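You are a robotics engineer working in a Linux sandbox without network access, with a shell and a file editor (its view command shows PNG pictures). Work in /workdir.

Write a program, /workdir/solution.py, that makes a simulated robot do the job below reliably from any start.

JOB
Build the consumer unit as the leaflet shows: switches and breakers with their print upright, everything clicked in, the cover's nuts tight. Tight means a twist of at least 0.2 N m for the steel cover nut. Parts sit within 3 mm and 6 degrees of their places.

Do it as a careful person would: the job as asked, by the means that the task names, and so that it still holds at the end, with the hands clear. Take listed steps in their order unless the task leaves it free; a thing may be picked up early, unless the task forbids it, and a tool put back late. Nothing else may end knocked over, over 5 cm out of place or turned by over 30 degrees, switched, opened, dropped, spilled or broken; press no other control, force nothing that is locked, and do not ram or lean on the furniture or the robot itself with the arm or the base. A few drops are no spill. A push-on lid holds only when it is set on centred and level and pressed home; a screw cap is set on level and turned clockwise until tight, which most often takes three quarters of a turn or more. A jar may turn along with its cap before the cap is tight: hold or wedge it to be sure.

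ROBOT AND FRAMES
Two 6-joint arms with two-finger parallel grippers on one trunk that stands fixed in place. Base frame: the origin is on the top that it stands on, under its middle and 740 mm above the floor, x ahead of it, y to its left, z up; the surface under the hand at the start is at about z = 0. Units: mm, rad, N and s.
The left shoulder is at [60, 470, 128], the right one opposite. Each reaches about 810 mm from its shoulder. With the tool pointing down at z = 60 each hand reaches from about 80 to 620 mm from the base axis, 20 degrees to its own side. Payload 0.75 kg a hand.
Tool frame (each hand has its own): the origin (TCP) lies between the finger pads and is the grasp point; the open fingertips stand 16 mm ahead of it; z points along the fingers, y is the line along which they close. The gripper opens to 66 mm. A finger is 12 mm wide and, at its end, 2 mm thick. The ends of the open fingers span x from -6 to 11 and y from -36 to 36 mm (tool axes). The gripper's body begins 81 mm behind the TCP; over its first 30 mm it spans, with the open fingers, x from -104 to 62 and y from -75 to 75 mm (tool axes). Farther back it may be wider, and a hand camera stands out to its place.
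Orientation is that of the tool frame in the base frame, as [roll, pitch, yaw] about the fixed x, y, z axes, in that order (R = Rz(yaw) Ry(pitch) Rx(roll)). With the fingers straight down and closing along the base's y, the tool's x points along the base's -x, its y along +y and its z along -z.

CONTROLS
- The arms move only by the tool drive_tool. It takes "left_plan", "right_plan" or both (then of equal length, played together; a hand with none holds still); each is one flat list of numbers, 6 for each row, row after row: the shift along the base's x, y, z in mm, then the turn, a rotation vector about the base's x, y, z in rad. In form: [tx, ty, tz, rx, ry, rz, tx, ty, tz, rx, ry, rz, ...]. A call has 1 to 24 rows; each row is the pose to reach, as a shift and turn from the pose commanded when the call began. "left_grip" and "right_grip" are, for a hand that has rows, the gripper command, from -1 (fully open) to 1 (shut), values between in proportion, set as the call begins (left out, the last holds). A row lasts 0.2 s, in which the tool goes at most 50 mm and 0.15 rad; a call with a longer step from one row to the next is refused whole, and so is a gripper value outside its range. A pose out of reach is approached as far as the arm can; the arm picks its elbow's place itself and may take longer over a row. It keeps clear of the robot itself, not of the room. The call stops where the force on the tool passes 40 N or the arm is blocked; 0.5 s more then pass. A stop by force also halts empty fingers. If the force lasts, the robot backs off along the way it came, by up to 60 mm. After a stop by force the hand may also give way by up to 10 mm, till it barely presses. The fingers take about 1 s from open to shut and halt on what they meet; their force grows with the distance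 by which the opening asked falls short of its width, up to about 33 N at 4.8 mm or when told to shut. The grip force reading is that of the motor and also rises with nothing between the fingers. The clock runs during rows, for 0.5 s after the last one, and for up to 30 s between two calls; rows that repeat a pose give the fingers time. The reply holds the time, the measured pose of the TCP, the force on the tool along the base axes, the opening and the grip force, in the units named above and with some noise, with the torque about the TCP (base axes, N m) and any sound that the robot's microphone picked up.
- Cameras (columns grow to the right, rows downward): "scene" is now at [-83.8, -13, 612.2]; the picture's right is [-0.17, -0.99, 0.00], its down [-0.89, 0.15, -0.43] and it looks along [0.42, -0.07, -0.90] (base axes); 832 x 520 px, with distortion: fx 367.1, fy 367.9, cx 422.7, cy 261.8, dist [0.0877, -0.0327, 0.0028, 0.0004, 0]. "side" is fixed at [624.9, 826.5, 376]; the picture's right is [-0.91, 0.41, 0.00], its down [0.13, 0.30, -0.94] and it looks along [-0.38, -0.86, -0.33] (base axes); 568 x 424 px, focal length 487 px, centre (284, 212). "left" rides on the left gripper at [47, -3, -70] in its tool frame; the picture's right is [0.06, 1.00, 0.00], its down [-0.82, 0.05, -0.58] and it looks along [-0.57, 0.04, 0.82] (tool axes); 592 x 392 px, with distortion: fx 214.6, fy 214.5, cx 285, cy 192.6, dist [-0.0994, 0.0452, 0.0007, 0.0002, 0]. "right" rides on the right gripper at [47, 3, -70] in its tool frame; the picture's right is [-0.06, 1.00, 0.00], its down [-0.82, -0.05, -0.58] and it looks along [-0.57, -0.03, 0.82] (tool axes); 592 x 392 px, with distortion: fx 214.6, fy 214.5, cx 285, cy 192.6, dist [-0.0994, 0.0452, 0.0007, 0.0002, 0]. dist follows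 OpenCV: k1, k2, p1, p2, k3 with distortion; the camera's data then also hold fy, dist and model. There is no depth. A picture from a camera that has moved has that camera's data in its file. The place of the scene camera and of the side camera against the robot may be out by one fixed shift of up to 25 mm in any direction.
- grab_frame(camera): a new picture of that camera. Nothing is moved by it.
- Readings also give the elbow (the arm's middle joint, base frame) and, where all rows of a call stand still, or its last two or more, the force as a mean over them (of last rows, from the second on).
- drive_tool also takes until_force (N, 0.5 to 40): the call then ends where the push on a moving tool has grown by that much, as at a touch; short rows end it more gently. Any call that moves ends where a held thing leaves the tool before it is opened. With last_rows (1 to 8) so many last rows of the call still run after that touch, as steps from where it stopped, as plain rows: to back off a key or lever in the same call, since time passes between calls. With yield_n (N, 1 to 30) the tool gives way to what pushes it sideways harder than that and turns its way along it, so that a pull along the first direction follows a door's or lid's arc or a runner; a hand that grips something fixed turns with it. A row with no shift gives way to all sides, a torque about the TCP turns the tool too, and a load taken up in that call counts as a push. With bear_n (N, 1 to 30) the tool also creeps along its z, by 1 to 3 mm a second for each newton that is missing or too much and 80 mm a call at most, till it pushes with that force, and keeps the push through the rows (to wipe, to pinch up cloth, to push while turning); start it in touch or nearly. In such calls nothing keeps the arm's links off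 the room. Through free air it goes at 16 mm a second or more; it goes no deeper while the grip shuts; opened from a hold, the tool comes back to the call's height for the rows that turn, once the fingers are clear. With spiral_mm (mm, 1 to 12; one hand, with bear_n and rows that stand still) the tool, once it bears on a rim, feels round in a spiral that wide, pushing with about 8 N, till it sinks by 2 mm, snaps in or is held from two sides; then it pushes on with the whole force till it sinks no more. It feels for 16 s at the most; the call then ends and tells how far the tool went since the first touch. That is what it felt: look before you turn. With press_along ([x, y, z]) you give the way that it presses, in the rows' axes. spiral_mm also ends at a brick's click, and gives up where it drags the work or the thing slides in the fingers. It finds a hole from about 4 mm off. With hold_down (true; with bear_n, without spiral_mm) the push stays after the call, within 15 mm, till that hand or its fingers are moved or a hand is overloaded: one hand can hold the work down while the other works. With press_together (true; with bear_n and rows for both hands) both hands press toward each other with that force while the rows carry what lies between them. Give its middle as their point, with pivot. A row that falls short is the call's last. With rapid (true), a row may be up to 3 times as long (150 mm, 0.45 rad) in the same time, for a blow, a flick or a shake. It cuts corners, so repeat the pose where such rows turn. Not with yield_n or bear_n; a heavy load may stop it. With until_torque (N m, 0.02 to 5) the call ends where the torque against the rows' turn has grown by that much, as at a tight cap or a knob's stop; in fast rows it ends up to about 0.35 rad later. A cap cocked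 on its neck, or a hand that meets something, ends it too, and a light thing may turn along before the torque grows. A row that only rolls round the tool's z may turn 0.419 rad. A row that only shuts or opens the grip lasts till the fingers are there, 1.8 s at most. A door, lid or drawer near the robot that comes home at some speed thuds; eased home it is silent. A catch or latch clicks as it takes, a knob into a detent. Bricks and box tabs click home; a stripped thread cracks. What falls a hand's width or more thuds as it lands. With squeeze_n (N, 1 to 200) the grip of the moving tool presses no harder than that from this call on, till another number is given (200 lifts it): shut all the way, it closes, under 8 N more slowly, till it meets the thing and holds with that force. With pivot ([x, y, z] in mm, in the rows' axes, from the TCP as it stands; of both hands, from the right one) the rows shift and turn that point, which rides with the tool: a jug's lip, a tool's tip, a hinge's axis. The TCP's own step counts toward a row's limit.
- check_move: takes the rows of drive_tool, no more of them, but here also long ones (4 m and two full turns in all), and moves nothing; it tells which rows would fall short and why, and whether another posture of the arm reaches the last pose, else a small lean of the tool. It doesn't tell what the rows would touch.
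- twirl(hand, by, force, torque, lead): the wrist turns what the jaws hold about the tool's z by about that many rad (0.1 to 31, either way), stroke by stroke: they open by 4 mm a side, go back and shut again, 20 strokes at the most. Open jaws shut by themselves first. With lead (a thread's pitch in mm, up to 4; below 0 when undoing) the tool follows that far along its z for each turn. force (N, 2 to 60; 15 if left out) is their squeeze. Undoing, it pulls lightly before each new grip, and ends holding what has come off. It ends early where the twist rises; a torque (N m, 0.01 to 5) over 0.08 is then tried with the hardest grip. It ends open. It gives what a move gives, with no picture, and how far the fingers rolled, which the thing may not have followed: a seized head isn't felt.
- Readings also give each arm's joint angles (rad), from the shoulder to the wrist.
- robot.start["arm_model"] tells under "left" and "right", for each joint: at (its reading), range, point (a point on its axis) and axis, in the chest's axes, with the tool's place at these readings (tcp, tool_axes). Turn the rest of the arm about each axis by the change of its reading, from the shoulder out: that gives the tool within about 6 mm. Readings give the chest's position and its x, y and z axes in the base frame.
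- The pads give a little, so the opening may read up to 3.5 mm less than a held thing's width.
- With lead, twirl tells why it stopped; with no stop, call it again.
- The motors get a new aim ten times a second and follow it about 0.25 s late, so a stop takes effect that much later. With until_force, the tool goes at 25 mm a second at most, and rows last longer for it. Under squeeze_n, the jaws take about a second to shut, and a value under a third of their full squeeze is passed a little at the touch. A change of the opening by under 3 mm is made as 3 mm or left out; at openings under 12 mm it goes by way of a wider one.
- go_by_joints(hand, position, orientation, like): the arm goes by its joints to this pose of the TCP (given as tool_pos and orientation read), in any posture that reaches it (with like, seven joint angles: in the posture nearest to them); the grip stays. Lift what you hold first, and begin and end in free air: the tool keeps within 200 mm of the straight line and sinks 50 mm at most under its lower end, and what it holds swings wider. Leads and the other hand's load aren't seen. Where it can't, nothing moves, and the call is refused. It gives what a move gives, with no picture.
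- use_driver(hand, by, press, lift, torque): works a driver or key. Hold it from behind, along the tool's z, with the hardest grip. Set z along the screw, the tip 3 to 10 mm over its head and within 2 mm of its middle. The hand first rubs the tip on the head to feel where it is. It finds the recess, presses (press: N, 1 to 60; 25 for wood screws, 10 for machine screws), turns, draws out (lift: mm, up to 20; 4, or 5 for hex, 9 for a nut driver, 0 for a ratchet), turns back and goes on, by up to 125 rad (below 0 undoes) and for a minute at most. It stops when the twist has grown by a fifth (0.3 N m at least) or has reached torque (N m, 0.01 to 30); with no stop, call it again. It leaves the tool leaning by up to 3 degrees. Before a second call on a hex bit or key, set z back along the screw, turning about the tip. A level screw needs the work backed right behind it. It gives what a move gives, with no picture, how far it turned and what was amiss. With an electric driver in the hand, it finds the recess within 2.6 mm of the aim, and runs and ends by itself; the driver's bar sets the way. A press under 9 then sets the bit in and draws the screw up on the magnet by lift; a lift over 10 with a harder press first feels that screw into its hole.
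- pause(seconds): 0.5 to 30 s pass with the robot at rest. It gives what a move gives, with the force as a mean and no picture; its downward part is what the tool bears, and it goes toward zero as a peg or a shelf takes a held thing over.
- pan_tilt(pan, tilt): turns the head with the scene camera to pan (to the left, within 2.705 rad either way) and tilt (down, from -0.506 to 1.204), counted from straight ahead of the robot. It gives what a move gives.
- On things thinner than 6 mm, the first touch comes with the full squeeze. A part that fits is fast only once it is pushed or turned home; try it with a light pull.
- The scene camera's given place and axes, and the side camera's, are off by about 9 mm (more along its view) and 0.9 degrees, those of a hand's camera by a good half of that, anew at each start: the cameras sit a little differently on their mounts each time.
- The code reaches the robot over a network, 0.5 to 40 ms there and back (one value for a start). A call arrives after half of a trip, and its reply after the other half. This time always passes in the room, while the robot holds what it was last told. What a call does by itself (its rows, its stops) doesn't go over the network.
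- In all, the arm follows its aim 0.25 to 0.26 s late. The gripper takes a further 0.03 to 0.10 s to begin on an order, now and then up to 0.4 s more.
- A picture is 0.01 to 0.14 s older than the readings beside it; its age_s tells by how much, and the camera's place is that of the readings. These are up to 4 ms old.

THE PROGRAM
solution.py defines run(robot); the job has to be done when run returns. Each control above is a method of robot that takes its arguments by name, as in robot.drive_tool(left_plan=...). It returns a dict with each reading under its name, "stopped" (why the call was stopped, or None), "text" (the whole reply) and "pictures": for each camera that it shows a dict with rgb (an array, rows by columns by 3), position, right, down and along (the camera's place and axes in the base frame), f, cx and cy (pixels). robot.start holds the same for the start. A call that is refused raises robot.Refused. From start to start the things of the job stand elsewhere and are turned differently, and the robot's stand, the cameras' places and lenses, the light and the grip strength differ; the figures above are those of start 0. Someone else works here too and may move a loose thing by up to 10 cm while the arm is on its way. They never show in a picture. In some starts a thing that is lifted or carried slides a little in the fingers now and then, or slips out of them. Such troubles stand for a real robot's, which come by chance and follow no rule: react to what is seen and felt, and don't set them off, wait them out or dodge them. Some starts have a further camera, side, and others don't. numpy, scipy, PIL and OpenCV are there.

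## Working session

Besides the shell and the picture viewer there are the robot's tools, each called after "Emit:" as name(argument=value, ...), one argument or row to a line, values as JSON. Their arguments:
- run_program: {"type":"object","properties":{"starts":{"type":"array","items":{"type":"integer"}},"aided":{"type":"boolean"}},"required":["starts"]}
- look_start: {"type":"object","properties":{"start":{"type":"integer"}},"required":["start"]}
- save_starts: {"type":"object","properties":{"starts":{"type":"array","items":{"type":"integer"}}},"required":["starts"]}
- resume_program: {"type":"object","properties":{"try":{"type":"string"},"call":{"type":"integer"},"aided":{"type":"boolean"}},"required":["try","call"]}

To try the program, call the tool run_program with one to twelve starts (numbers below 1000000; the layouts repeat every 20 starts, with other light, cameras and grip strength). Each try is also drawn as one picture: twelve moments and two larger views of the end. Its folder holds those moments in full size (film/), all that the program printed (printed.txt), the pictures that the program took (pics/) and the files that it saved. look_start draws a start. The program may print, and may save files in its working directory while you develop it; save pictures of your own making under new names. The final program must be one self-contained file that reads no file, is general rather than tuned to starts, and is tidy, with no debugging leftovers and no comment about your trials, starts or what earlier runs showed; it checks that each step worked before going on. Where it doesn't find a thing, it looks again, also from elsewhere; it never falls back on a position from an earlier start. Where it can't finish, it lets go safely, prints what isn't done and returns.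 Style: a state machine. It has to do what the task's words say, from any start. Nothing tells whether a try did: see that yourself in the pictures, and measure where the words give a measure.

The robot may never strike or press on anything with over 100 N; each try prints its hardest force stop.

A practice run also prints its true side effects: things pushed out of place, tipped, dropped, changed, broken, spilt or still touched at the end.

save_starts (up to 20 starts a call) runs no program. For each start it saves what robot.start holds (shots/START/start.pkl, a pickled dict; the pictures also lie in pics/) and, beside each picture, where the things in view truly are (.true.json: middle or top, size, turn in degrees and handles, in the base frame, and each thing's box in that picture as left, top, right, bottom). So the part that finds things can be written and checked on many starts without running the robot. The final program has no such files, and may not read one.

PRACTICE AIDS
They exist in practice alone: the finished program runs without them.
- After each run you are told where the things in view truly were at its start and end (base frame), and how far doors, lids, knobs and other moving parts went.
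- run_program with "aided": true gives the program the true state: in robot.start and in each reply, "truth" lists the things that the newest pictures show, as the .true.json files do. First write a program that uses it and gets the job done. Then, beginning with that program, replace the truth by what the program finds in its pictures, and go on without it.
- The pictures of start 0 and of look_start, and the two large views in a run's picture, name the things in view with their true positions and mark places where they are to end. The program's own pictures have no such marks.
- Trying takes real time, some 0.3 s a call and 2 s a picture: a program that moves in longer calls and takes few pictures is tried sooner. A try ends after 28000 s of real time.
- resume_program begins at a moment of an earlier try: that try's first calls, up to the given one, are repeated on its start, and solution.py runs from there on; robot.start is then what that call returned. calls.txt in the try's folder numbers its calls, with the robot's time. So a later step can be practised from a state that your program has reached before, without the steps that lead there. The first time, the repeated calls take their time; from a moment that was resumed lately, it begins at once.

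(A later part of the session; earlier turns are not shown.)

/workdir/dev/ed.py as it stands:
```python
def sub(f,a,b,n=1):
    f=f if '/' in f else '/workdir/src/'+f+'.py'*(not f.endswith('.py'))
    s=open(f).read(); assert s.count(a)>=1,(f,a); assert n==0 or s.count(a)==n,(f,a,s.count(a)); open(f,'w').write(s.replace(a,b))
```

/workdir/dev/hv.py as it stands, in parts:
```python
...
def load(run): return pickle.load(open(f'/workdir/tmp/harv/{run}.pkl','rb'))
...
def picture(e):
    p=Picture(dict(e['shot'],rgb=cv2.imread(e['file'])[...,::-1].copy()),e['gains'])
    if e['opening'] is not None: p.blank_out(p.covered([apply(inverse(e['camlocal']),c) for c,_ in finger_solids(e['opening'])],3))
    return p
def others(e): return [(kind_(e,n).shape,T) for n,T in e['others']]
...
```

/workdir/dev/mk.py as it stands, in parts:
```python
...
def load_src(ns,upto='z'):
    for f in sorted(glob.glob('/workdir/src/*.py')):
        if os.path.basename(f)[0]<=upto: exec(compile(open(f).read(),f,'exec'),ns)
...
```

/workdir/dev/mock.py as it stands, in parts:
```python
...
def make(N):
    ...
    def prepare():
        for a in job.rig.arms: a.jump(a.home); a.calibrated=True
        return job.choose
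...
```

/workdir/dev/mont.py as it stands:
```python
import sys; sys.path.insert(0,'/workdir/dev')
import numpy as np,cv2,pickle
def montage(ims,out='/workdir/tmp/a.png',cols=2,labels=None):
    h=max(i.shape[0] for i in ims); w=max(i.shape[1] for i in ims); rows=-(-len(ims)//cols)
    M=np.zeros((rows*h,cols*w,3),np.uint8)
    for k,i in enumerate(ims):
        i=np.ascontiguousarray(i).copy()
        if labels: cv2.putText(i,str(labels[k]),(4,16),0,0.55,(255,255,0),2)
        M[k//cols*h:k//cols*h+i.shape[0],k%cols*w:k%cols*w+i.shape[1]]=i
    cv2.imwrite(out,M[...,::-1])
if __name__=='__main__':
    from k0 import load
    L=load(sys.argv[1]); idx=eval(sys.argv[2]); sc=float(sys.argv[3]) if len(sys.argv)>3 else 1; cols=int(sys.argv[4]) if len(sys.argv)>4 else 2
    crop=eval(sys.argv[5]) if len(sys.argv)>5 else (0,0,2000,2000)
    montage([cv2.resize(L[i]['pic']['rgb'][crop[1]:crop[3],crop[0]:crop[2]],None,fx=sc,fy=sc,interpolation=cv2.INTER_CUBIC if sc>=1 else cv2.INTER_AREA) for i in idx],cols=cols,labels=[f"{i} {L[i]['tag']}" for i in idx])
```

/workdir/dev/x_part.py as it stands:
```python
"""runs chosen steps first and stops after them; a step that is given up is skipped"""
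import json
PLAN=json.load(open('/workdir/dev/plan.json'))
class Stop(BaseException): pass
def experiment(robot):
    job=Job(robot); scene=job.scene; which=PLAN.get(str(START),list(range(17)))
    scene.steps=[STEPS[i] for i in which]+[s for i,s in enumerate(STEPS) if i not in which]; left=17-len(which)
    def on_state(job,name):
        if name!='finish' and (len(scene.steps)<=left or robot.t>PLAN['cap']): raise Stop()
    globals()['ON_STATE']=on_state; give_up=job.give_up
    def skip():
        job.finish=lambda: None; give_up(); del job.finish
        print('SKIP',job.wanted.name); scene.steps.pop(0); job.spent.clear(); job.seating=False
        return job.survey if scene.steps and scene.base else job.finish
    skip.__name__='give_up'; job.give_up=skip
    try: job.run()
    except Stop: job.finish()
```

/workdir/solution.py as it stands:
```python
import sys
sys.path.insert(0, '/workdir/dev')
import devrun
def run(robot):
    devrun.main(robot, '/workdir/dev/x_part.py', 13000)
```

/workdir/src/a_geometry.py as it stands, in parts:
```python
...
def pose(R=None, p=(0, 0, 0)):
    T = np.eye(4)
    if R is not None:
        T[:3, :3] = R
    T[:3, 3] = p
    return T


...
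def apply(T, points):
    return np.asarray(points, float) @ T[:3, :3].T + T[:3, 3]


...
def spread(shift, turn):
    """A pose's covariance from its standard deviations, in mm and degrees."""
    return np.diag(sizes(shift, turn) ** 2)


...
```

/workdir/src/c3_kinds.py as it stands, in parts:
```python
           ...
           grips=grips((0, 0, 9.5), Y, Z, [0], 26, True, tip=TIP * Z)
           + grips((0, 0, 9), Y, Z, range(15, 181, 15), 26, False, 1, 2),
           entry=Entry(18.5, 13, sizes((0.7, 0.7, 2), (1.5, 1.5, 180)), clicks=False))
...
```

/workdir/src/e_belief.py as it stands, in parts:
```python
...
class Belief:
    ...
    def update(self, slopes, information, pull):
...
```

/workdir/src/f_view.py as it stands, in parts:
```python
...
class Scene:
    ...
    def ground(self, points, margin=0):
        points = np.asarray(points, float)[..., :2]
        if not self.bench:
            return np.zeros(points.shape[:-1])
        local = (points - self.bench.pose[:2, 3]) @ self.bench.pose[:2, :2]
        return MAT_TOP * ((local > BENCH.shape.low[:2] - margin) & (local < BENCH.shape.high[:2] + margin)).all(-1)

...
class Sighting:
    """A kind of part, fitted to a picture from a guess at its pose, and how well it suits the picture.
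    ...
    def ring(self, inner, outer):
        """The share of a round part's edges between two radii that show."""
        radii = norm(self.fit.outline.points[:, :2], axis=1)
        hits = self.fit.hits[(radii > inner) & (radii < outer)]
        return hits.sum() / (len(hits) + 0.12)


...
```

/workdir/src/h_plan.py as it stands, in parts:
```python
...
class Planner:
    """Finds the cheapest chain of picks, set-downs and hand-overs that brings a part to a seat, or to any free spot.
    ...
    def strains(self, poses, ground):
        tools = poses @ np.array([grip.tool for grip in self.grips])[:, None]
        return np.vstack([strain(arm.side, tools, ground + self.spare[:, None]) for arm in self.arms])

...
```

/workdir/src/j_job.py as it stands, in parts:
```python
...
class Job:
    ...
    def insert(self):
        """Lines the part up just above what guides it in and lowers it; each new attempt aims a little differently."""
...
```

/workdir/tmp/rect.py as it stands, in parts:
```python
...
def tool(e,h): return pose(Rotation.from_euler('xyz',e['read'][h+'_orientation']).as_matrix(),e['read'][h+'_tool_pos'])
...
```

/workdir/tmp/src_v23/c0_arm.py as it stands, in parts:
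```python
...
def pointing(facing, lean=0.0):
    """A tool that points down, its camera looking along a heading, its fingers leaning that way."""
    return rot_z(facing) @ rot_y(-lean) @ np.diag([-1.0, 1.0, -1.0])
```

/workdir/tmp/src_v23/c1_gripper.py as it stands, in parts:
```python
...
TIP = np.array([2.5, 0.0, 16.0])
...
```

```bash
cd /workdir; export OMP_NUM_THREADS=1 OPENBLAS_NUM_THREADS=1; cat > tmp/f1.py <<'E'
import sys,os; sys.path.insert(0,'/workdir/dev'); os.environ['FLIP']='1'
import mock,numpy as np
ns,G,job,R=mock.make(0)
job.prepare()
sc=job.scene
nuts=[p for p in sc.parts if p.kind is G.NUT]
for n in nuts[:1]:
    P=G.Planner(sc,job.rig.arms,n,G.STEPS[-2][1],1.0,0,False)
    cost=P.strains(P.poses, sc.ground(P.poses[:, :3, 3]))
    up=P.poses[:,2,2].round()
    for i,(arm,g) in enumerate(P.holds):
        f=np.isfinite(cost[i])
        print(arm.side,np.round(np.degrees(np.arccos(-g.tool[2,2]))),'goal',(f&(P.place==0)).sum(),'start',(f&(P.place==1)).sum(),'upright',(f&(P.place>1)&(up==1)).sum(),'lying',(f&(P.place>1)&(up==0)).sum())
    print(len(P.poses),P.goal,P.start)
E
timeout 300 python3 tmp/f1.py
```

```text
left 0.0 goal 22 start 0 upright 45 lying 0
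left 0.0 goal 22 start 0 upright 45 lying 0
left 15.0 goal 20 start 0 upright 43 lying 0
left 15.0 goal 22 start 0 upright 46 lying 0
left 30.0 goal 16 start 0 upright 40 lying 0
left 30.0 goal 20 start 0 upright 46 lying 0
left 45.0 goal 12 start 0 upright 40 lying 0
left 45.0 goal 14 start 0 upright 0 lying 221
left 60.0 goal 14 start 0 upright 0 lying 267
left 60.0 goal 16 start 0 upright 0 lying 237
left 75.0 goal 10 start 0 upright 0 lying 380
left 75.0 goal 0 start 0 upright 0 lying 341
left 90.0 goal 8 start 0 upright 0 lying 378
left 90.0 goal 0 start 0 upright 0 lying 377
left 105.0 goal 0 start 0 upright 0 lying 341
left 105.0 goal 0 start 0 upright 0 lying 381
left 120.0 goal 0 start 0 upright 0 lying 235
left 120.0 goal 0 start 0 upright 0 lying 266
left 135.0 goal 0 start 0 upright 0 lying 225
left 135.0 goal 0 start 15 upright 0 lying 0
left 150.0 goal 0 start 22 upright 0 lying 0
left 150.0 goal 0 start 20 upright 0 lying 0
left 165.0 goal 0 start 23 upright 0 lying 0
left 165.0 goal 0 start 22 upright 0 lying 0
left 180.0 goal 0 start 22 upright 0 lying 0
left 180.0 goal 0 start 22 upright 0 lying 0
right 0.0 goal 0 start 0 upright 45 lying 0
right 0.0 goal 0 start 0 upright 45 lying 0
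right 15.0 goal 0 start 0 upright 43 lying 0
right 15.0 goal 0 start 0 upright 46 lying 0
right 30.0 goal 7 start 0 upright 35 lying 0
right 30.0 goal 6 start 0 upright 40 lying 0
right 45.0 goal 9 start 0 upright 33 lying 0
right 45.0 goal 8 start 0 upright 0 lying 192
right 60.0 goal 8 start 0 upright 0 lying 243
right 60.0 goal 8 start 0 upright 0 lying 204
right 75.0 goal 8 start 0 upright 0 lying 369
right 75.0 goal 0 start 0 upright 0 lying 324
right 90.0 goal 8 start 0 upright 0 lying 355
right 90.0 goal 0 start 0 upright 0 lying 355
right 105.0 goal 0 start 0 upright 0 lying 326
right 105.0 goal 0 start 0 upright 0 lying 368
right 120.0 goal 0 start 0 upright 0 lying 202
right 120.0 goal 0 start 0 upright 0 lying 242
right 135.0 goal 0 start 0 upright 0 lying 189
right 135.0 goal 0 start 9 upright 0 lying 0
right 150.0 goal 0 start 10 upright 0 lying 0
right 150.0 goal 0 start 11 upright 0 lying 0
right 165.0 goal 0 start 11 upright 0 lying 0
right 165.0 goal 0 start 12 upright 0 lying 0
right 180.0 goal 0 start 7 upright 0 lying 0
right 180.0 goal 0 start 7 upright 0 lying 0
2280 2332 2333
```

```bash
cd /workdir; export OMP_NUM_THREADS=1 OPENBLAS_NUM_THREADS=1; cat src/c1_gripper.py | sed -n 1,69p; cat > tmp/f2.py <<'E'
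import sys,os; sys.path.insert(0,'/workdir/dev')
import mk,numpy as np
ns={}; mk.load_src(ns); globals().update(ns)
for h in (4,6,8,10,13):
    out=[]
    for s in (1,-1):
        best=0
        for t in range(0,90):
            R=rot(Y*np.radians(s*t))@pointing(0)
            T=pose(R,np.array([0,0,h])-R@TIP)
            if (apply(T,HAND_CORNERS)[:,2]).min()>9: best=t
        out.append(best)
    print(h,out)
E
python3 tmp/f2.py
```

```text
# ---------------------------------------------------------------- the gripper, in its tool frame

TIP = np.array([2.5, 0.0, 16.0])
OPEN = 66.0
SIDES = (-1, 1)


def finger_solids(opening):
    """Both fingers: two struts each that meet in the tip, and the root behind them."""
    apex = [(0.8, 0.1, 16), (0.8, 1.0, 16), (0.8, 1.85, -1.5), (0.8, 7.9, -1.5)]
    struts = [apex + [(7.6, 0.1, 16), (7.6, 1.0, 16), (17.35, 5.3, -36), (17.65, 24.5, -36),
                      (7.8, 5.3, -36), (7.8, 24.5, -36)],
              apex + [(-2.6, 0.1, 16), (-2.6, 1.0, 16), (-21.3, 5.2, -36), (-21.3, 20.8, -36),
                      (-10.8, 5.2, -36), (-10.8, 20.8, -36)]]
    roots = [[(x, y, z) for y in (5.3, 26.5) for x, z in outline] for outline in (
        ((7.8, -36), (17.5, -36), (24.5, -43), (27, -51), (25, -59), (18, -62)),
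        ((-10.8, -36), (-21.3, -36), (-27, -52), (-25, -60), (-18, -62)),
        ((-20, -57), (20, -57), (-20, -78), (20, -78)))]
    return [((np.array(corners) + (0, opening / 2, 0)) * (1, side, 1), 'robot')
            for side in (1, -1) for corners in struts + roots]


@functools.lru_cache(maxsize=None)
def finger_shape(opening):
    return Shape(finger_solids(opening), pitch=0.7, lowest=-31)


def fingers(opening):
    return finger_shape(round(opening * 2) / 2)


# The rail, the motor, the blind housing and the camera.
HAND_BODY = [box((-30, 20), (-76, 76), (-108, -76), 'robot'), box((-38, 22), (-25, 25), (-200, -105), 'robot'),
             box((-106, -36), (-23, 23), (-140, -86), 'robot'), box((20, 64), (-17, 17), (-102, -64), 'robot')]
HAND_SHAPE = Shape(HAND_BODY, pitch=10)
UPPER_ARM_SHAPE = Shape([box((-45, 100), (-60, 60), (-40, 335), 'robot')], pitch=20)
FOREARM_SHAPE = Shape([box((-40, FOREARM + 35), (-42, 42), (-32, 32), 'robot')], pitch=20)


def finger_section(back):
    """A finger's extent in x, and outward from its tip's inner face, that far behind its tip."""
    return ((max(-2.6 - 0.36 * back, -27), 7.6 + 0.19 * back + 9 * (back > 55)),
            (min(0.1 * back, 5.3), min(1 + 0.42 * back, 26.5)))


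@functools.lru_cache(maxsize=None)
def hand_beads(opening):
    """Spheres, as rows of x, y, z and radius, that stand for the hand where it must keep clear of things."""
    beads = []
    for back, side in itertools.product((0, 5, 11, 18, 26, 35, 45, 56, 68), SIDES):
        (x0, x1), (y0, y1), r = *finger_section(back), 0.07 * back
        beads += [(x, side * (opening / 2 + y), TIP[2] - back, r)
                  for x in np.linspace(x0 + r, x1 - r, 3) for y in (y0 + r, y1 - r)]
    for corners, _ in HAND_BODY:
        counts = np.round(np.ptp(corners, axis=0) / 24).astype(int)
        cell = np.ptp(corners, axis=0) / counts
        beads += [(*(corners.min(0) + cell * (np.array(i) + 0.5)), norm(cell) / 2) for i in np.ndindex(*counts)]
    return np.array(beads)


def hand_blocks(opening):
    """Boxes that stand for the hand where it is in the other hand's way."""
    solids = list(HAND_BODY)
    for (near, far), side in itertools.product(itertools.pairwise((0, 7, 15, 25, 38, 54, 94)), SIDES):
        x, y = finger_section(far)
        solids.append(box(x, (side * opening / 2, side * (opening / 2 + y[1])), (TIP[2] - near, TIP[2] - far), 'robot'))
    return blocks_of(solids)
4 [41, 49]
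6 [42, 50]
8 [42, 51]
10 [43, 53]
13 [44, 54]
```

```bash
cd /workdir; export OMP_NUM_THREADS=1 OPENBLAS_NUM_THREADS=1; python3 - <<'E'
import sys; sys.path.insert(0,'dev')
from ed import sub
sub('src/c3_kinds.py','range(15, 181, 15), 26','(20, 40, 50, 70, 90, 110, 130, 140, 160, 180), 26',1)
E
(FLIP=1 timeout 500 python3 dev/mock.py 0 3 > tmp/m_a.txt 2>&1 &  POP=1 timeout 500 python3 dev/mock.py 1 5 > tmp/m_b.txt 2>&1; wait); cat tmp/m_a.txt tmp/m_b.txt
```

```text
0 t1258 calls 578 pics 272 cpu 54  | grom pL40 dL49 pL0 SL0  | grom pL0 dL0 pR0 SR0  | busb pR18 SR0  | eart pL11 hL59 SR15  | neut pL5 hL54 SR15  | main pL0 SL0  | trip pL45 dL44 pR15 SR15  | yell pL15 SL15  | yell pL15 SL15  | blue pL45 dL45 pR0 SR0  | blue pL45 dL45 pR15 SR15  | gree pL45 dL45 pR0 SR0  | gree pL45 dL46 pR15 SR15  | blan pR0 dR0 pR30 dR59 pR0 SR0  | cove pR0 SR0  | nut pL40 dL49 pL40 dL50 pL0 SL0  | nut pR40 dR50 pR40 dR50 pR0 SR0 
3 t1334 calls 602 pics 278 cpu 44  | grom pL1 SL0  | grom pL0 dL0 pR0 SR0  | busb pR2 SR0  | eart pL16 hL43 SR0  | neut pL13 hL42 SR15  | main pL33 dL45 pR15 SR15  | trip pL46 dL45 pR15 SR15  | yell pL0 dL0 pR15 SR15  | yell pL0 dL0 pR15 SR15  | blue pL1 dL0 pR0 SR0  | blue pL0 dL0 pR0 SR0  | gree pL0 dL0 pR0 SR0  | gree pL0 dL0 pR0 SR0  | blan pR45 dR46 pR0 SR0  | cove pR0 SR0  | nut pL40 dL49 pL40 dL49 pL0 SL0  | nut pR40 dR50 pL40 dL50 pR0 SR0 
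1 t1240 calls 578 pics 269 cpu 67  | grom pL0 SL0  | grom pL30 dL31 pR0 SR0  | busb pR2 SR0  | eart pL32 hL43 SR0  | neut pL10 hL54 SR15  | main pL45 dL44 pR15 SR15  | trip pL9 dL0 pL45 dL45 pR15 SR15  | yell pL0 dL0 pR15 SR15  | yell pL0 dL0 pR15 SR15  | blue pL0 dL0 pR15 SR15  | blue pL0 dL0 pR0 SR0  | gree pL0 dL0 pR0 SR0  | gree pL0 dL0 pR0 SR0  | blan pR0 SR0  | cove pR0 SR0  | nut pR3 dR0 pL0 SL0 pL15 pL20  | nut pR0 SR1 
5 t1261 calls 589 pics 274 cpu 79  | grom pL1 SL0  | grom pL20 dL20 pR0 SR0  | busb pR15 SR15  | eart pL14 hL43 SR0  | neut pR9 hR43 SL15  | main pL1 dL0 pL45 dL44 pR15 SR15  | trip pL0 dL0 pR15 SR15  | yell pL0 dL0 pR15 SR15  | yell pR31 SR31  | blue pL15 dL15 pR15 SR16  | blue pL15 dL16 pR0 SR1  | gree pL15 dL15 pR0 SR0  | gree pL15 dL15 pR0 SR0  | blan pR0 dR0 pR45 dR45 pR0 SR0  | cove pR0 SR1  | nut pR0 dR0 pL0 SL0 pR15 pL0  | nut pR2 SR0 
```

```bash
cd /workdir; cat dev/hv.py; cat tmp/d1.py; ls tmp/harv; cat dev/harvest.py
```

```text
"""offline use of harvested sightings"""
import os,sys,pickle,glob,copy
os.environ['OMP_NUM_THREADS']=os.environ['OPENBLAS_NUM_THREADS']='1'
sys.path.insert(0,'/workdir/dev')
import mk,cv2,numpy as np
from mont import montage
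ns={}; mk.load_src(ns); globals().update({k:v for k,v in ns.items() if k[0]!='_'})
np.set_printoptions(suppress=True,precision=1,linewidth=200,floatmode='fixed')
KINDS={k.name:k for f in FAMILIES+((BASE,BENCH),) for k in f}
def load(run): return pickle.load(open(f'/workdir/tmp/harv/{run}.pkl','rb'))
@functools.lru_cache(None)
def unit_after(n): return unit_of([type('P',(),dict(kind=k,local=seat)) for k,seat in STEPS[:n]])
def kind_(e,name): return unit_after(17-e['left']) if name=='base' else KINDS[name]
def picture(e):
    p=Picture(dict(e['shot'],rgb=cv2.imread(e['file'])[...,::-1].copy()),e['gains'])
    if e['opening'] is not None: p.blank_out(p.covered([apply(inverse(e['camlocal']),c) for c,_ in finger_solids(e['opening'])],3))
    return p
def others(e): return [(kind_(e,n).shape,T) for n,T in e['others']]
def fs(d): return '[%.1f %.1f %.1f|%.1f %.1f %.1f]'%(*d[:3],*np.degrees(d[3:]))
def tile(pic,f,size=(520,380),pad=20,gamma=None):
    a=pic.project(apply(f.pose,f.shape.hull)); lo=np.clip(a.min(0)-pad,0,(pic.width-30,pic.height-30)); hi=np.clip(a.max(0)+pad,lo+30,(pic.width,pic.height))
    sc=min(size[0]/(hi-lo)[0],size[1]/(hi-lo)[1],6); q=copy.copy(pic)
    if gamma: q.rgb=(np.clip(pic.rgb,0,255)/255)**gamma*255
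    return mk.overlay(q,[f],sc,(*lo,*hi))[:size[1],:size[0]]
"""nut: upright against flipped"""
import sys; sys.path.insert(0,'/workdir/dev')
from hv import *
class V: pass
rows=[]
def rough(pic,T):
    ang=np.arange(24)*pi/12; r=np.arange(4.5,11.1,.5); z=15 if inverse(T)[2,3]>7 else 2
    P=np.stack([r[None]*np.cos(ang)[:,None],r[None]*np.sin(ang)[:,None],np.full((24,len(r)),z)],-1)
    c=pic.colours(pic.project(apply(T,P))).mean(2); d=np.abs(np.diff(c,2,axis=1)).max(1)
    return np.median(d)/(c.mean()+20)*100, np.percentile(d,75)/(c.mean()+20)*100
for f in sorted(glob.glob('/workdir/tmp/harv/023*.pkl')):
    H=pickle.load(open(f,'rb')); run=int(f[-7:-4])
    for e in H:
        if e['kind']=='nut' and e['side']!='scene' and e['state'] in('inspect','seat','pick') and (e['state']!='seat' or e['how']=='track') and (e['state']!='pick' or run==110 and 778<e['n']<900):
            v=V(); v.camera=V(); v.camera.pose=e['cam']; v.picture=picture(e); T=e['cam']@e['after']
            if T[2,3]>60 and not e['held']: continue
            a=Sighting(v,NUT,T,spread(1,1),others(e),True,2); b=Sighting(v,NUT,a.pose@NUT.turned(rot_x(pi)),spread(2.5,3),others(e),True,2)
            r=norm(b.fit.outline.points[:,:2],axis=1); hub=b.fit.hits[(r>6)&(r<8)]
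            rows.append((run==110 and 778<e['n']<900,e['held'],b.fit.match,hub.mean() if len(hub) else 0,len(hub),*rough(v.picture,a.fit.pose)))
R=np.array(rows,float); np.set_printoptions(precision=2)
print(R[R[:,0]>0]); U=R[R[:,0]==0]; print(len(U)); print(np.percentile(U,[0,50,90,100],axis=0))
023_start100.pkl
023_start101.pkl
023_start102.pkl
023_start103.pkl
023_start104.pkl
023_start105.pkl
023_start106.pkl
023_start107.pkl
023_start108.pkl
023_start109.pkl
023_start110.pkl
023_start111.pkl
log.txt
x_023_start100.py
x_023_start101.py
x_023_start102.py
x_023_start103.py
x_023_start104.py
x_023_start105.py
x_023_start106.py
x_023_start107.py
x_023_start108.py
x_023_start109.py
x_023_start110.py
x_023_start111.py
"""harvest.py RUN: replays a run and pickles every tracked/adopted sighting for offline study"""
import sys; sys.path.insert(0,'/workdir/dev')
from replay import *
from crop import files_of
run=sys.argv[1]; F=files_of(run); OUT=[]
src=open('/workdir/dev/x_part.py').read()+'''
def note(view,thing,s,how,before):
    job=JOB; arm=next((a for a in job.rig.arms if a.camera is view.camera),None)
    OUT.append(dict(n=ROBOT.n,how=how,state=STATE[0],kind=thing.kind.name,file=F[ROBOT.n],shot={k:v for k,v in view.shot.items() if k!='rgb'},gains=view.camera.gains.copy(),
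        fit=s.fit.pose,match=s.fit.match,good=s.good,info=s.fit.information,before=before,after=inverse(view.camera.pose)@thing.pose,cam=view.camera.pose,camlocal=view.camera.local,side=view.camera.name,
        opening=arm and arm.opening,held=bool(arm and arm.held is thing),left=len(job.scene.steps),base=job.scene.base and job.scene.base.pose,
        others=[(t.kind.name,inverse(view.camera.pose)@t.pose) for t in job.scene.things if t is not thing],truth=true_of(thing),truebase=next((t for t in ROBOT.truth or [] if kind_of(t) is BASE),None)))
STATE=['']
for _n in 'prepare calibrate survey search inspect pick set_down hand_over seat insert lift press regrip tighten release check recover'.split():
    @wrap(Job,_n)
    def _(old,self): STATE[0]=old.__name__; return old(self)
@wrap(View,'track')
def _(old,self,thing,*a,**k):
    before=inverse(self.camera.pose)@thing.pose; n=len(SIGHTS); r=old(self,thing,*a,**k)
    note(self,thing,max([s for s in SIGHTS[-2:] if s.n==ROBOT.n and s.kind is thing.kind] or SIGHTS[-1:],key=lambda s:s.fit.match),'track',before); return r
@wrap(View,'adopt')
def _(old,self,s,*a,**k):
    th=old(self,s,*a,**k); note(self,th,s,'adopt',None); return th
'''
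open(f'/workdir/tmp/harv/x_{run}.py','w').write(src)
def pre(ns): ns['OUT']=OUT; ns['F']=F
replay(run,old=True,keep=2,quiet=10**6,script=f'/workdir/tmp/harv/x_{run}.py',pre=pre)
pickle.dump(OUT,open(f'/workdir/tmp/harv/{run}.pkl','wb')); print(run,len(OUT),OUT[-1]['n'])
```

```bash
cd /workdir; export OMP_NUM_THREADS=1 OPENBLAS_NUM_THREADS=1; cat > tmp/d2.py <<'E'
"""nut: upright against flipped, by rank"""
import sys; sys.path.insert(0,'/workdir/dev')
from hv import *
class V: pass
rows=[]
for f in sorted(glob.glob('/workdir/tmp/harv/023*.pkl')):
    H=pickle.load(open(f,'rb')); run=int(f[-7:-4])
    for e in H:
        if e['kind']=='nut' and e['side']!='scene' and e['state'] in('inspect','seat') and (e['state']!='seat' or e['how']=='track'):
            v=V(); v.camera=V(); v.camera.pose=e['cam']; v.picture=picture(e); T=e['cam']@e['after']
            if T[2,3]>60 and not e['held']: continue
            if T[2,2]<0: T=T@NUT.flips[0]
            a=Sighting(v,NUT,T,spread(1,1),others(e),True,2); b=Sighting(v,NUT,a.pose@NUT.flips[0],spread(2.5,3),others(e),True,2)
            print(run,e['n'],e['state'],'held' if e['held'] else '','up: %d m%.2f rank %.0f   down: %d m%.2f rank %.0f hub %.2f'%(a.good,a.fit.match,a.rank,b.good,b.fit.match,b.rank,b.ring(6,8)),'FLIP' if (b.good,b.rank)>(a.good,a.rank) else '')
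E
timeout 550 python3 tmp/d2.py > tmp/d2.txt; grep -c . tmp/d2.txt; grep FLIP tmp/d2.txt; grep '^110' tmp/d2.txt; awk '{print $(NF-0)}' tmp/d2.txt | sort | tail -12 | tr '\n' ' '
```

```text
76
110 779 inspect  up: 1 m1.00 rank 1698   down: 1 m0.96 rank 3952 hub 0.84 FLIP
110 796 inspect  up: 1 m1.00 rank 1763   down: 1 m0.93 rank 3153 hub 0.75 FLIP
110 811 seat held up: 0 m0.60 rank 64   down: 1 m0.93 rank 2332 hub 0.94 FLIP
110 80 inspect  up: 1 m1.00 rank 1622   down: 0 m0.66 rank 52 hub 0.49 
110 669 inspect  up: 1 m1.00 rank 3925   down: 0 m0.68 rank 3 hub 0.08 
110 743 inspect  up: 1 m0.98 rank 1986   down: 1 m0.81 rank 26 hub 0.12 
110 779 inspect  up: 1 m1.00 rank 1698   down: 1 m0.96 rank 3952 hub 0.84 FLIP
110 796 inspect  up: 1 m1.00 rank 1763   down: 1 m0.93 rank 3153 hub 0.75 FLIP
110 811 seat held up: 0 m0.60 rank 64   down: 1 m0.93 rank 2332 hub 0.94 FLIP
110 1259 inspect  up: 1 m1.00 rank 2213   down: 0 m0.78 rank 18 hub 0.11 
0.36 0.36 0.37 0.39 0.41 0.42 0.49 0.62 0.64 FLIP FLIP FLIP 
```

```bash
cd /workdir; ls runs/023_start104; head -c 1500 runs/023_start104/calls.txt; echo; cat dev/devrun.py; cat dev/ctx.py; for r in runs/023_*; do echo $r $(grep -c . $r/out.txt) $(grep -h '^== ' $r/out.txt | tail -1); grep -h -B0 '^Setback' $r/out.txt | sort | uniq -c; done
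```

```text
calls.txt
dev_hooks.py
dev_x_part.py
film
film.png
out.txt
pics
printed.txt
replies.pkl
solution.py
src.py
1 2.6 s go_by_joints
2 3.7 s go_by_joints
3 4.8 s pan_tilt
4 4.8 s grab_frame
5 16.4 s drive_tool
6 16.4 s grab_frame
7 19.9 s drive_tool
8 23.6 s drive_tool
9 23.6 s grab_frame
10 27.9 s drive_tool
11 30.7 s drive_tool
12 30.7 s grab_frame
13 33.2 s drive_tool
14 33.2 s grab_frame
15 34.2 s drive_tool
16 36.9 s drive_tool
17 36.9 s grab_frame
18 38.6 s drive_tool
19 38.6 s grab_frame
20 39.6 s drive_tool
21 40.5 s drive_tool
22 44.0 s drive_tool
23 44.0 s grab_frame
24 46.8 s drive_tool
25 46.8 s grab_frame
26 49.8 s drive_tool
27 49.8 s grab_frame
28 50.9 s drive_tool
29 51.8 s drive_tool
30 53.4 s drive_tool
31 54.9 s drive_tool
32 54.9 s grab_frame
33 56.2 s drive_tool
34 57.3 s drive_tool
35 58.7 s drive_tool
36 61.4 s drive_tool
37 61.5 s grab_frame
38 62.1 s grab_frame
39 71.7 s drive_tool
40 72.9 s drive_tool
41 72.9 s grab_frame
42 77.2 s drive_tool
43 77.2 s grab_frame
44 78.5 s drive_tool
45 82.2 s drive_tool
46 82.2 s grab_frame
47 83.9 s drive_tool
48 83.9 s grab_frame
49 85.1 s drive_tool
50 86.0 s drive_tool
51 89.3 s drive_tool
52 89.3 s grab_frame
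53 94.5 s drive_tool
54 94.5 s grab_frame
55 97.5 s drive_tool
56 99.0 s drive_tool
57 100.5 s drive_tool
58 101.4 s drive_tool
59 103.4 s drive_tool
60 103.4 s grab_frame
61 106.2 s drive_tool
62 106.2 s grab_frame
63 107.0 s drive_tool
64 109.7 s drive_tool
65 109.8 s grab_frame
66 111.4 s drive_tool
67 111.4 s grab_frame
68 112.4 s drive_tool
69 113.5 s drive_tool
70 116.6 s drive_tool
71 116.7 s grab_frame
72 12
"""dev wrapper: runs the src with logging; solution.py is a stub while developing"""
import os,sys,time,pickle,traceback,re
os.environ['OMP_NUM_THREADS']=os.environ['OPENBLAS_NUM_THREADS']='1'
sys.path.insert(0,'/workdir/dev')
import mk,watch
class Rec:
    def __init__(s,robot,f):
        s._r=robot; s.Refused=robot.Refused; s.start=robot.start; s.f=f; s.n=0; s.last=robot.start; s.truth=robot.start.get('truth'); s.t=robot.start.get('t',0); s.dump('start',{},robot.start)
    def dump(s,name,args,reply):
        if s.f is None: return
        r=dict(reply); r['pictures']={c:{k:v for k,v in p.items() if k!='rgb'} for c,p in reply.get('pictures',{}).items()}
        pickle.dump((name,args,r),s.f); s.f.flush()
    def __getattr__(s,name):
        def call(**a):
            try: r=getattr(s._r,name)(**a)
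            except s.Refused as e:
                s.dump(name,a,{'refused':str(e)}); raise
            s.n+=1; s.dump(name,a,r); s.truth=r.get('truth') or s.truth
            if 't' in r: s.last=r; s.t=r['t']
            return r
        return call
def main(robot,script,seconds=4000):
    watch.watchdog(seconds); real=sys.stdout; sys.stdout=open('out.txt','w',buffering=1); t=time.process_time()
    ns={'START':int(re.search(r'start(\d+)',os.getcwd()).group(1))}
    try:
        open('src.py','w').write(mk.source()); exec(compile(mk.source(),'src.py','exec'),ns)
        ns['ROBOT']=Rec(robot,open('replies.pkl','wb'))
        for f in ('/workdir/dev/hooks.py',script):
            open('dev_'+os.path.basename(f),'w').write(open(f).read()); exec(compile(open(f).read(),f,'exec'),ns)
        ns['experiment'](ns['ROBOT'])
    except Exception: traceback.print_exc(file=sys.stdout)
    finally:
        print('END cpu %.0f'%(time.process_time()-t)); sys.stdout.flush(); sys.stdout=real
"""context before a matching line: ctx.py RUN regex before after [which]"""
import sys,re,glob
run,pat,b,a=sys.argv[1],sys.argv[2],int(sys.argv[3]),int(sys.argv[4]); which=[int(x) for x in sys.argv[5].split(',')] if len(sys.argv)>5 else None
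for d in sorted(glob.glob('/workdir/runs/'+run+'*')):
    L=[re.sub(r'\[ ','[',re.sub(r' +',' ',l)).replace('; the commanded pose is now the measured one','').replace(' (the readings are from after the stop)','') for l in open(d+'/out.txt').read().splitlines() if not l.startswith(('== choose','== plan','   cpu'))]
    hits=[i for i,l in enumerate(L) if re.search(pat,l)]
    for k,i in enumerate(hits):
        if which is None or k in which:
            print('-----',d.split('/')[-1],k); print('\n'.join(l[:165] for l in L[max(0,i-b):i+a+1]))
runs/023_start100 1084 == finish #929 t1355
      1 --
      1 Setback: the left arm is held up
      1 Setback: the right arm stopped: stopped in row 5 (right hand): the held thing left the tool; the commanded pose is now the measured one
runs/023_start101 1112 == finish #997 t1512
      1 --
      1 Setback: the nut is not made out in the fingers
      1 Setback: the nut is not where it was
runs/023_start102 1199 == finish #1167 t1746
      1 Setback: the base is not where it was
runs/023_start103 1220 == finish #1076 t1613
      5 --
      1 Setback: the grommet is not where it was
      1 Setback: the left arm stopped: stopped in row 6 (left hand): the held thing left the tool; the commanded pose is now the measured one
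      1 Setback: the left arm stopped: stopped in row 8 (left hand): the held thing left the tool; the commanded pose is now the measured one
      1 Setback: the main switch is not home
      1 Setback: the right arm stopped: stopped in row 10 (right hand): the held thing left the tool; the commanded pose is now the measured one
      1 Setback: the right arm stopped: stopped in row 9 (right hand): the held thing left the tool; the commanded pose is now the measured one
runs/023_start104 1293 == finish #1087 t1686
      5 --
      2 Setback: the blue breaker is not home
      1 Setback: the grommet is not home
      1 Setback: the grommet is not made out in the fingers
      1 Setback: the left arm is held up
      1 Setback: the left arm stopped: stopped in row 6 (left hand): the held thing left the tool; the commanded pose is now the measured one
runs/023_start105 1080 == finish #994 t1526
runs/023_start106 1166 == finish #1050 t1570
      1 --
      1 Setback: the fingers shut to 19.9 mm on the grommet
      1 Setback: the nut does not go into its seat
runs/023_start107 1154 == finish #1048 t1514
      2 --
      1 Setback: the right arm stopped: stopped in row 7 (right hand): the held thing left the tool; the commanded pose is now the measured one
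      2 Setback: the right arm stopped: stopped in row 9 (right hand): the held thing left the tool; the commanded pose is now the measured one
runs/023_start108 1101 == finish #961 t1439
      2 --
      1 Setback: the grommet is not where it was
      1 Setback: the left arm finds no clear way
      1 Setback: the nut is not made out in the fingers
runs/023_start109 1530 == finish #1387 t2096
     11 --
      1 Setback: the left arm is held up
      1 Setback: the nut does not go into its seat
      7 Setback: the nut is not on its stud
      3 Setback: the right hand does not see the earth bar
runs/023_start110 1447 == finish #1271 t2160 nut
      5 --
      1 Setback: the base is not where it was
      1 Setback: the fingers have missed the nut
      1 Setback: the green breaker is not home
      1 Setback: the left arm stopped: stopped in row 13 (left hand): the held thing left the tool; the commanded pose is now the measured one
      1 Setback: the left arm stopped: stopped in row 6 (left hand): the held thing left the tool; the commanded pose is now the measured one
      1 Setback: the neutral bar has left the fingers
runs/023_start111 1449 == finish #1286 t1854
      8 --
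      1 Setback: the blue breaker is not home
      1 Setback: the earth bar is not home
      1 Setback: the left arm stopped: stopped in row 6 (left hand): the held thing left the tool; the commanded pose is now the measured one
      1 Setback: the nut is not where it was
      1 Setback: the right arm stopped: stopped in row 11 (right hand): the held thing left the tool; the commanded pose is now the measured one
      1 Setback: the right arm stopped: stopped in row 5 (right hand): the held thing left the tool; the commanded pose is now the measured one
      1 Setback: the right arm stopped: stopped in row 7 (right hand): the held thing left the tool; the commanded pose is now the measured one
      2 Setback: the yellow breaker is not home
```

```bash
cd /workdir; python3 dev/ctx.py 023_start109 'does not see the earth' 22 12 0; python3 dev/ctx.py 023_start109 'does not see the earth' 8 3 1,2;  python3 dev/ctx.py 023_start109 'BUILT earth' 30 0
```

```text
----- 023_start109 0
 bear 2 read [-2.4 -1.8 1.8] |3| moved [-0.2 -0.2 0.2] 
== release #142 t217 busbar
== check #144 t221 busbar
 track #145 base m0.95 c0.93 n441 [0.3 0.2 0.3|-0.1 -0.1 0.1] err[-1.1 1.0 -0.1] tilt 0/0
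 track #145 busbar m0.97 c0.89 n205 [0.3 -1.3 -0.7|-5.5 0.4 -0.1] err[-2.5 0.6 0.1] tilt 6/0
 BUILT busbar [0.3 -1.2 -0.7|-5.5 0.4 -0.1] TRUE in base [16.0 -41.0 4.0] tilt 0 yaw -90.0 base [424.0, -55.0, 52.0] -90.0
== survey #145 t221 
== inspect #146 t221 earth bar
 adopt #149 earth bar m0.89 c0.95 n152 [315.0 -72.5 14.8] err[-2.0 3.5 -0.2] tilt 90/90
 -> pick left grip z [0.3 -1.0 0.0] w 25 tilt 16 at [313.7 -37.8 29.3] tight 3.6 q [-61.0 39.0 70.0 -8.0 57.0 -150.0]
== pick #149 t225 earth bar
 track #152 earth ba m0.94 c0.96 n141 [1.3 0.1 2.8|-0.2 0.2 -0.5] err[-2.8 3.0 -0.2] tilt 90/90
 track #155 earth ba m0.89 c0.92 n200 [0.1 0.4 -0.2|0.6 -0.2 0.1] err[-2.8 3.0 -0.2] tilt 90/90
 align [0.2 -0.1 0.2|-0.6 -0.0 -0.5] -> [0.2 -0.1 0.2|-0.6 -0.0 -0.5] 0 nudges
 track #157 earth ba m0.86 c0.91 n227 [-0.4 0.5 0.0|0.4 0.1 0.8] err[-3.0 3.3 -0.3] tilt 91/90
 align [0.9 1.2 -2.1|-0.5 -0.9 -0.0] -> [0.5 0.3 -0.2|-0.2 -0.8 -0.0] 1 nudges
 shut 23.9
 track #161 earth ba m0.90 c0.90 n183 [-1.2 0.7 0.3|4.1 1.0 6.8] err[-3.5 4.5 0.0] tilt 94/90
 -> hand_over left grip z [0.1 -1.0 0.1] w 25 tilt 48 at [198.2 7.6 218.9] tight 8.5 q [-70.0 -2.0 107.0 -17.0 29.0 126.0]
== hand_over #161 t245 earth bar
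 track #164 earth ba m0.91 c0.92 n190 [0.0 0.0 -0.1|0.1 -0.2 1.3] err[-5.2 1.8 1.3] tilt 48/44
 LOST #166 earth ba m0.54 c0.63 n132 [0.0 0.0 0.0|0.0 0.0 0.0] err[-4.6 2.1 1.2] tilt 48/44
Setback: the right hand does not see the earth bar
== recover #166 t258 earth bar
 shut 23.9
== survey #167 t259 
 -> hand_over left grip z [0.1 -1.0 0.1] w 25 tilt 48 at [198.6 7.9 219.5] tight 7.9 q [-69.0 -2.0 107.0 -20.0 30.0 129.0]
== hand_over #168 t259 earth bar
 track #171 earth ba m0.91 c0.91 n191 [-0.1 -0.1 -0.0|-0.1 -0.1 0.3] err[-4.3 1.9 0.8] tilt 48/44
 LOST #173 earth ba m0.59 c0.61 n141 [0.0 0.0 0.0|0.0 0.0 0.0] err[-5.2 1.7 1.4] tilt 48/44
Setback: the right hand does not see the earth bar
== recover #173 t268 earth bar
 shut 23.9
== survey #174 t269 
 track #178 base m0.94 c0.95 n450 [0.0 0.4 0.1|-0.0 0.0 -0.2] err[-1.2 1.3 0.0] tilt 0/0
----- 023_start109 1
Setback: the right hand does not see the earth bar
== recover #166 t258 earth bar
 shut 23.9
== survey #167 t259 
 -> hand_over left grip z [0.1 -1.0 0.1] w 25 tilt 48 at [198.6 7.9 219.5] tight 7.9 q [-69.0 -2.0 107.0 -20.0 30.0 129.0]
== hand_over #168 t259 earth bar
 track #171 earth ba m0.91 c0.91 n191 [-0.1 -0.1 -0.0|-0.1 -0.1 0.3] err[-4.3 1.9 0.8] tilt 48/44
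 LOST #173 earth ba m0.59 c0.61 n141 [0.0 0.0 0.0|0.0 0.0 0.0] err[-5.2 1.7 1.4] tilt 48/44
Setback: the right hand does not see the earth bar
== recover #173 t268 earth bar
 shut 23.9
== survey #174 t269 
----- 023_start109 2
== recover #173 t268 earth bar
 shut 23.9
== survey #174 t269 
 track #178 base m0.94 c0.95 n450 [0.0 0.4 0.1|-0.0 0.0 -0.2] err[-1.2 1.3 0.0] tilt 0/0
 -> hand_over left grip z [0.1 -1.0 0.1] w 25 tilt 47 at [198.7 8.0 219.8] tight 14.6 q [-69.0 -2.0 107.0 -21.0 31.0 129.0]
== hand_over #178 t280 earth bar
 track #181 earth ba m0.91 c0.91 n188 [-0.0 -0.1 0.0|-0.1 -0.2 0.1] err[-5.0 1.5 1.6] tilt 48/44
 LOST #183 earth ba m0.53 c0.56 n154 [0.0 0.0 0.0|0.0 0.0 0.0] err[-4.8 1.8 1.3] tilt 48/44
Setback: the right hand does not see the earth bar
== recover #183 t290 earth bar
 shut 23.9
== survey #184 t291 
----- 023_start109 0
 -> hand_over left grip z [0.1 -1.0 0.1] w 25 tilt 47 at [198.8 8.0 220.0] tight 8.3 q [-69.0 -2.0 107.0 -21.0 31.0 129.0]
== hand_over #188 t301 earth bar
 track #191 earth ba m0.91 c0.92 n188 [0.1 -0.1 0.0|0.1 -0.2 -0.1] err[-4.8 2.2 1.1] tilt 48/44
 track #194 earth ba m0.85 c0.74 n242 [2.2 -1.8 2.9|-2.8 -1.4 -8.5] err[-6.0 -0.6 0.5] tilt 45/43
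 track #197 earth ba m0.86 c0.77 n245 [0.3 0.3 0.1|-0.8 -0.4 -0.8] err[-5.2 0.1 0.9] tilt 45/43
 align [0.8 1.5 1.1|0.4 -0.1 -0.8] -> [-0.0 0.4 0.6|0.7 -0.4 -0.0] 1 nudges
 track #200 earth ba m0.86 c0.75 n288 [0.2 -0.1 0.1|-0.2 -0.0 -0.3] err[-5.1 -0.3 1.1] tilt 45/43
 align [0.6 -1.3 -2.9|0.1 0.3 -0.2] -> [0.3 0.0 -0.3|-0.1 -0.4 -0.1] 1 nudges
 shut 10.8
 track #205 earth ba m0.89 c0.77 n276 [0.4 0.4 0.5|0.5 0.1 -0.8] err[-4.9 -0.6 1.5] tilt 45/43
 -> seat right grip z [-0.3 -0.0 -1.0] w 12 tilt 15 at [478.5 -109.6 38.7] tight 5.1 q [36.0 39.0 69.0 14.0 64.0 -60.0]
== seat #205 t327 earth bar
 track #209 earth ba m0.88 c0.78 n257 [0.0 -0.1 -0.0|0.2 -0.2 0.3] err[-2.9 2.4 1.4] tilt 0/2
 track #209 base m0.88 c0.80 n405 [1.2 -0.9 -0.4|0.1 0.2 1.1] err[-1.8 1.3 0.1] tilt 0/0
== insert #210 t341 earth bar
 track #211 earth ba m0.88 c0.78 n261 [0.2 0.0 0.1|0.1 -0.2 0.1] err[-2.8 2.8 2.1] tilt 0/2
 track #211 base m0.91 c0.83 n436 [0.1 -0.8 0.2|0.2 -0.1 0.2] err[-2.1 1.4 0.1] tilt 0/0
 align [-0.5 -0.8 1.9|-0.4 -0.3 0.3] -> [-0.5 -0.8 1.9|-0.4 -0.3 0.3] 0 nudges
 lower [-1.0 0.7 4.9|0.4 0.3 0.1] read [3.0 1.9 7.1]
 track #216 earth ba m0.88 c0.79 n256 [0.2 0.0 0.1|0.1 -0.2 0.1] err[-1.9 2.9 1.9] tilt 0/2
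 track #216 base m0.87 c0.88 n405 [-0.2 0.0 0.0|0.1 -0.0 0.0] err[-2.1 1.4 0.1] tilt 0/0
 is_in True [-0.5 0.7 2.4|0.5 0.1 0.2] TRUE in base [55.0 57.0 5.3] tilt 2 yaw -90.0 base [424.0, -55.0, 52.0] -90.0
== press #216 t347 earth bar
 !! #217 drive_tool ['heard: snap']
 bear 20 read [10.4 8.0 18.5] |23| moved [-0.5 -0.6 -2.1] 
 bear 2 read [-2.9 -1.9 0.7] |4| moved [-0.1 -0.0 0.3] 
== release #218 t350 earth bar
== check #220 t353 earth bar
 track #221 base m0.89 c0.88 n367 [0.2 -0.3 0.1|0.1 -0.0 0.1] err[-2.4 1.3 0.1] tilt 0/0
 track #221 earth ba m0.87 c0.78 n139 [-0.3 -0.7 0.0|-2.1 -1.0 0.8] err[-3.1 2.6 0.5] tilt 2/0
 BUILT earth bar [-0.3 -0.7 0.0|-2.1 -1.0 0.8] TRUE in base [55.0 57.0 4.3] tilt 0 yaw -90.0 base [424.0, -55.0, 52.0] -90.0
```

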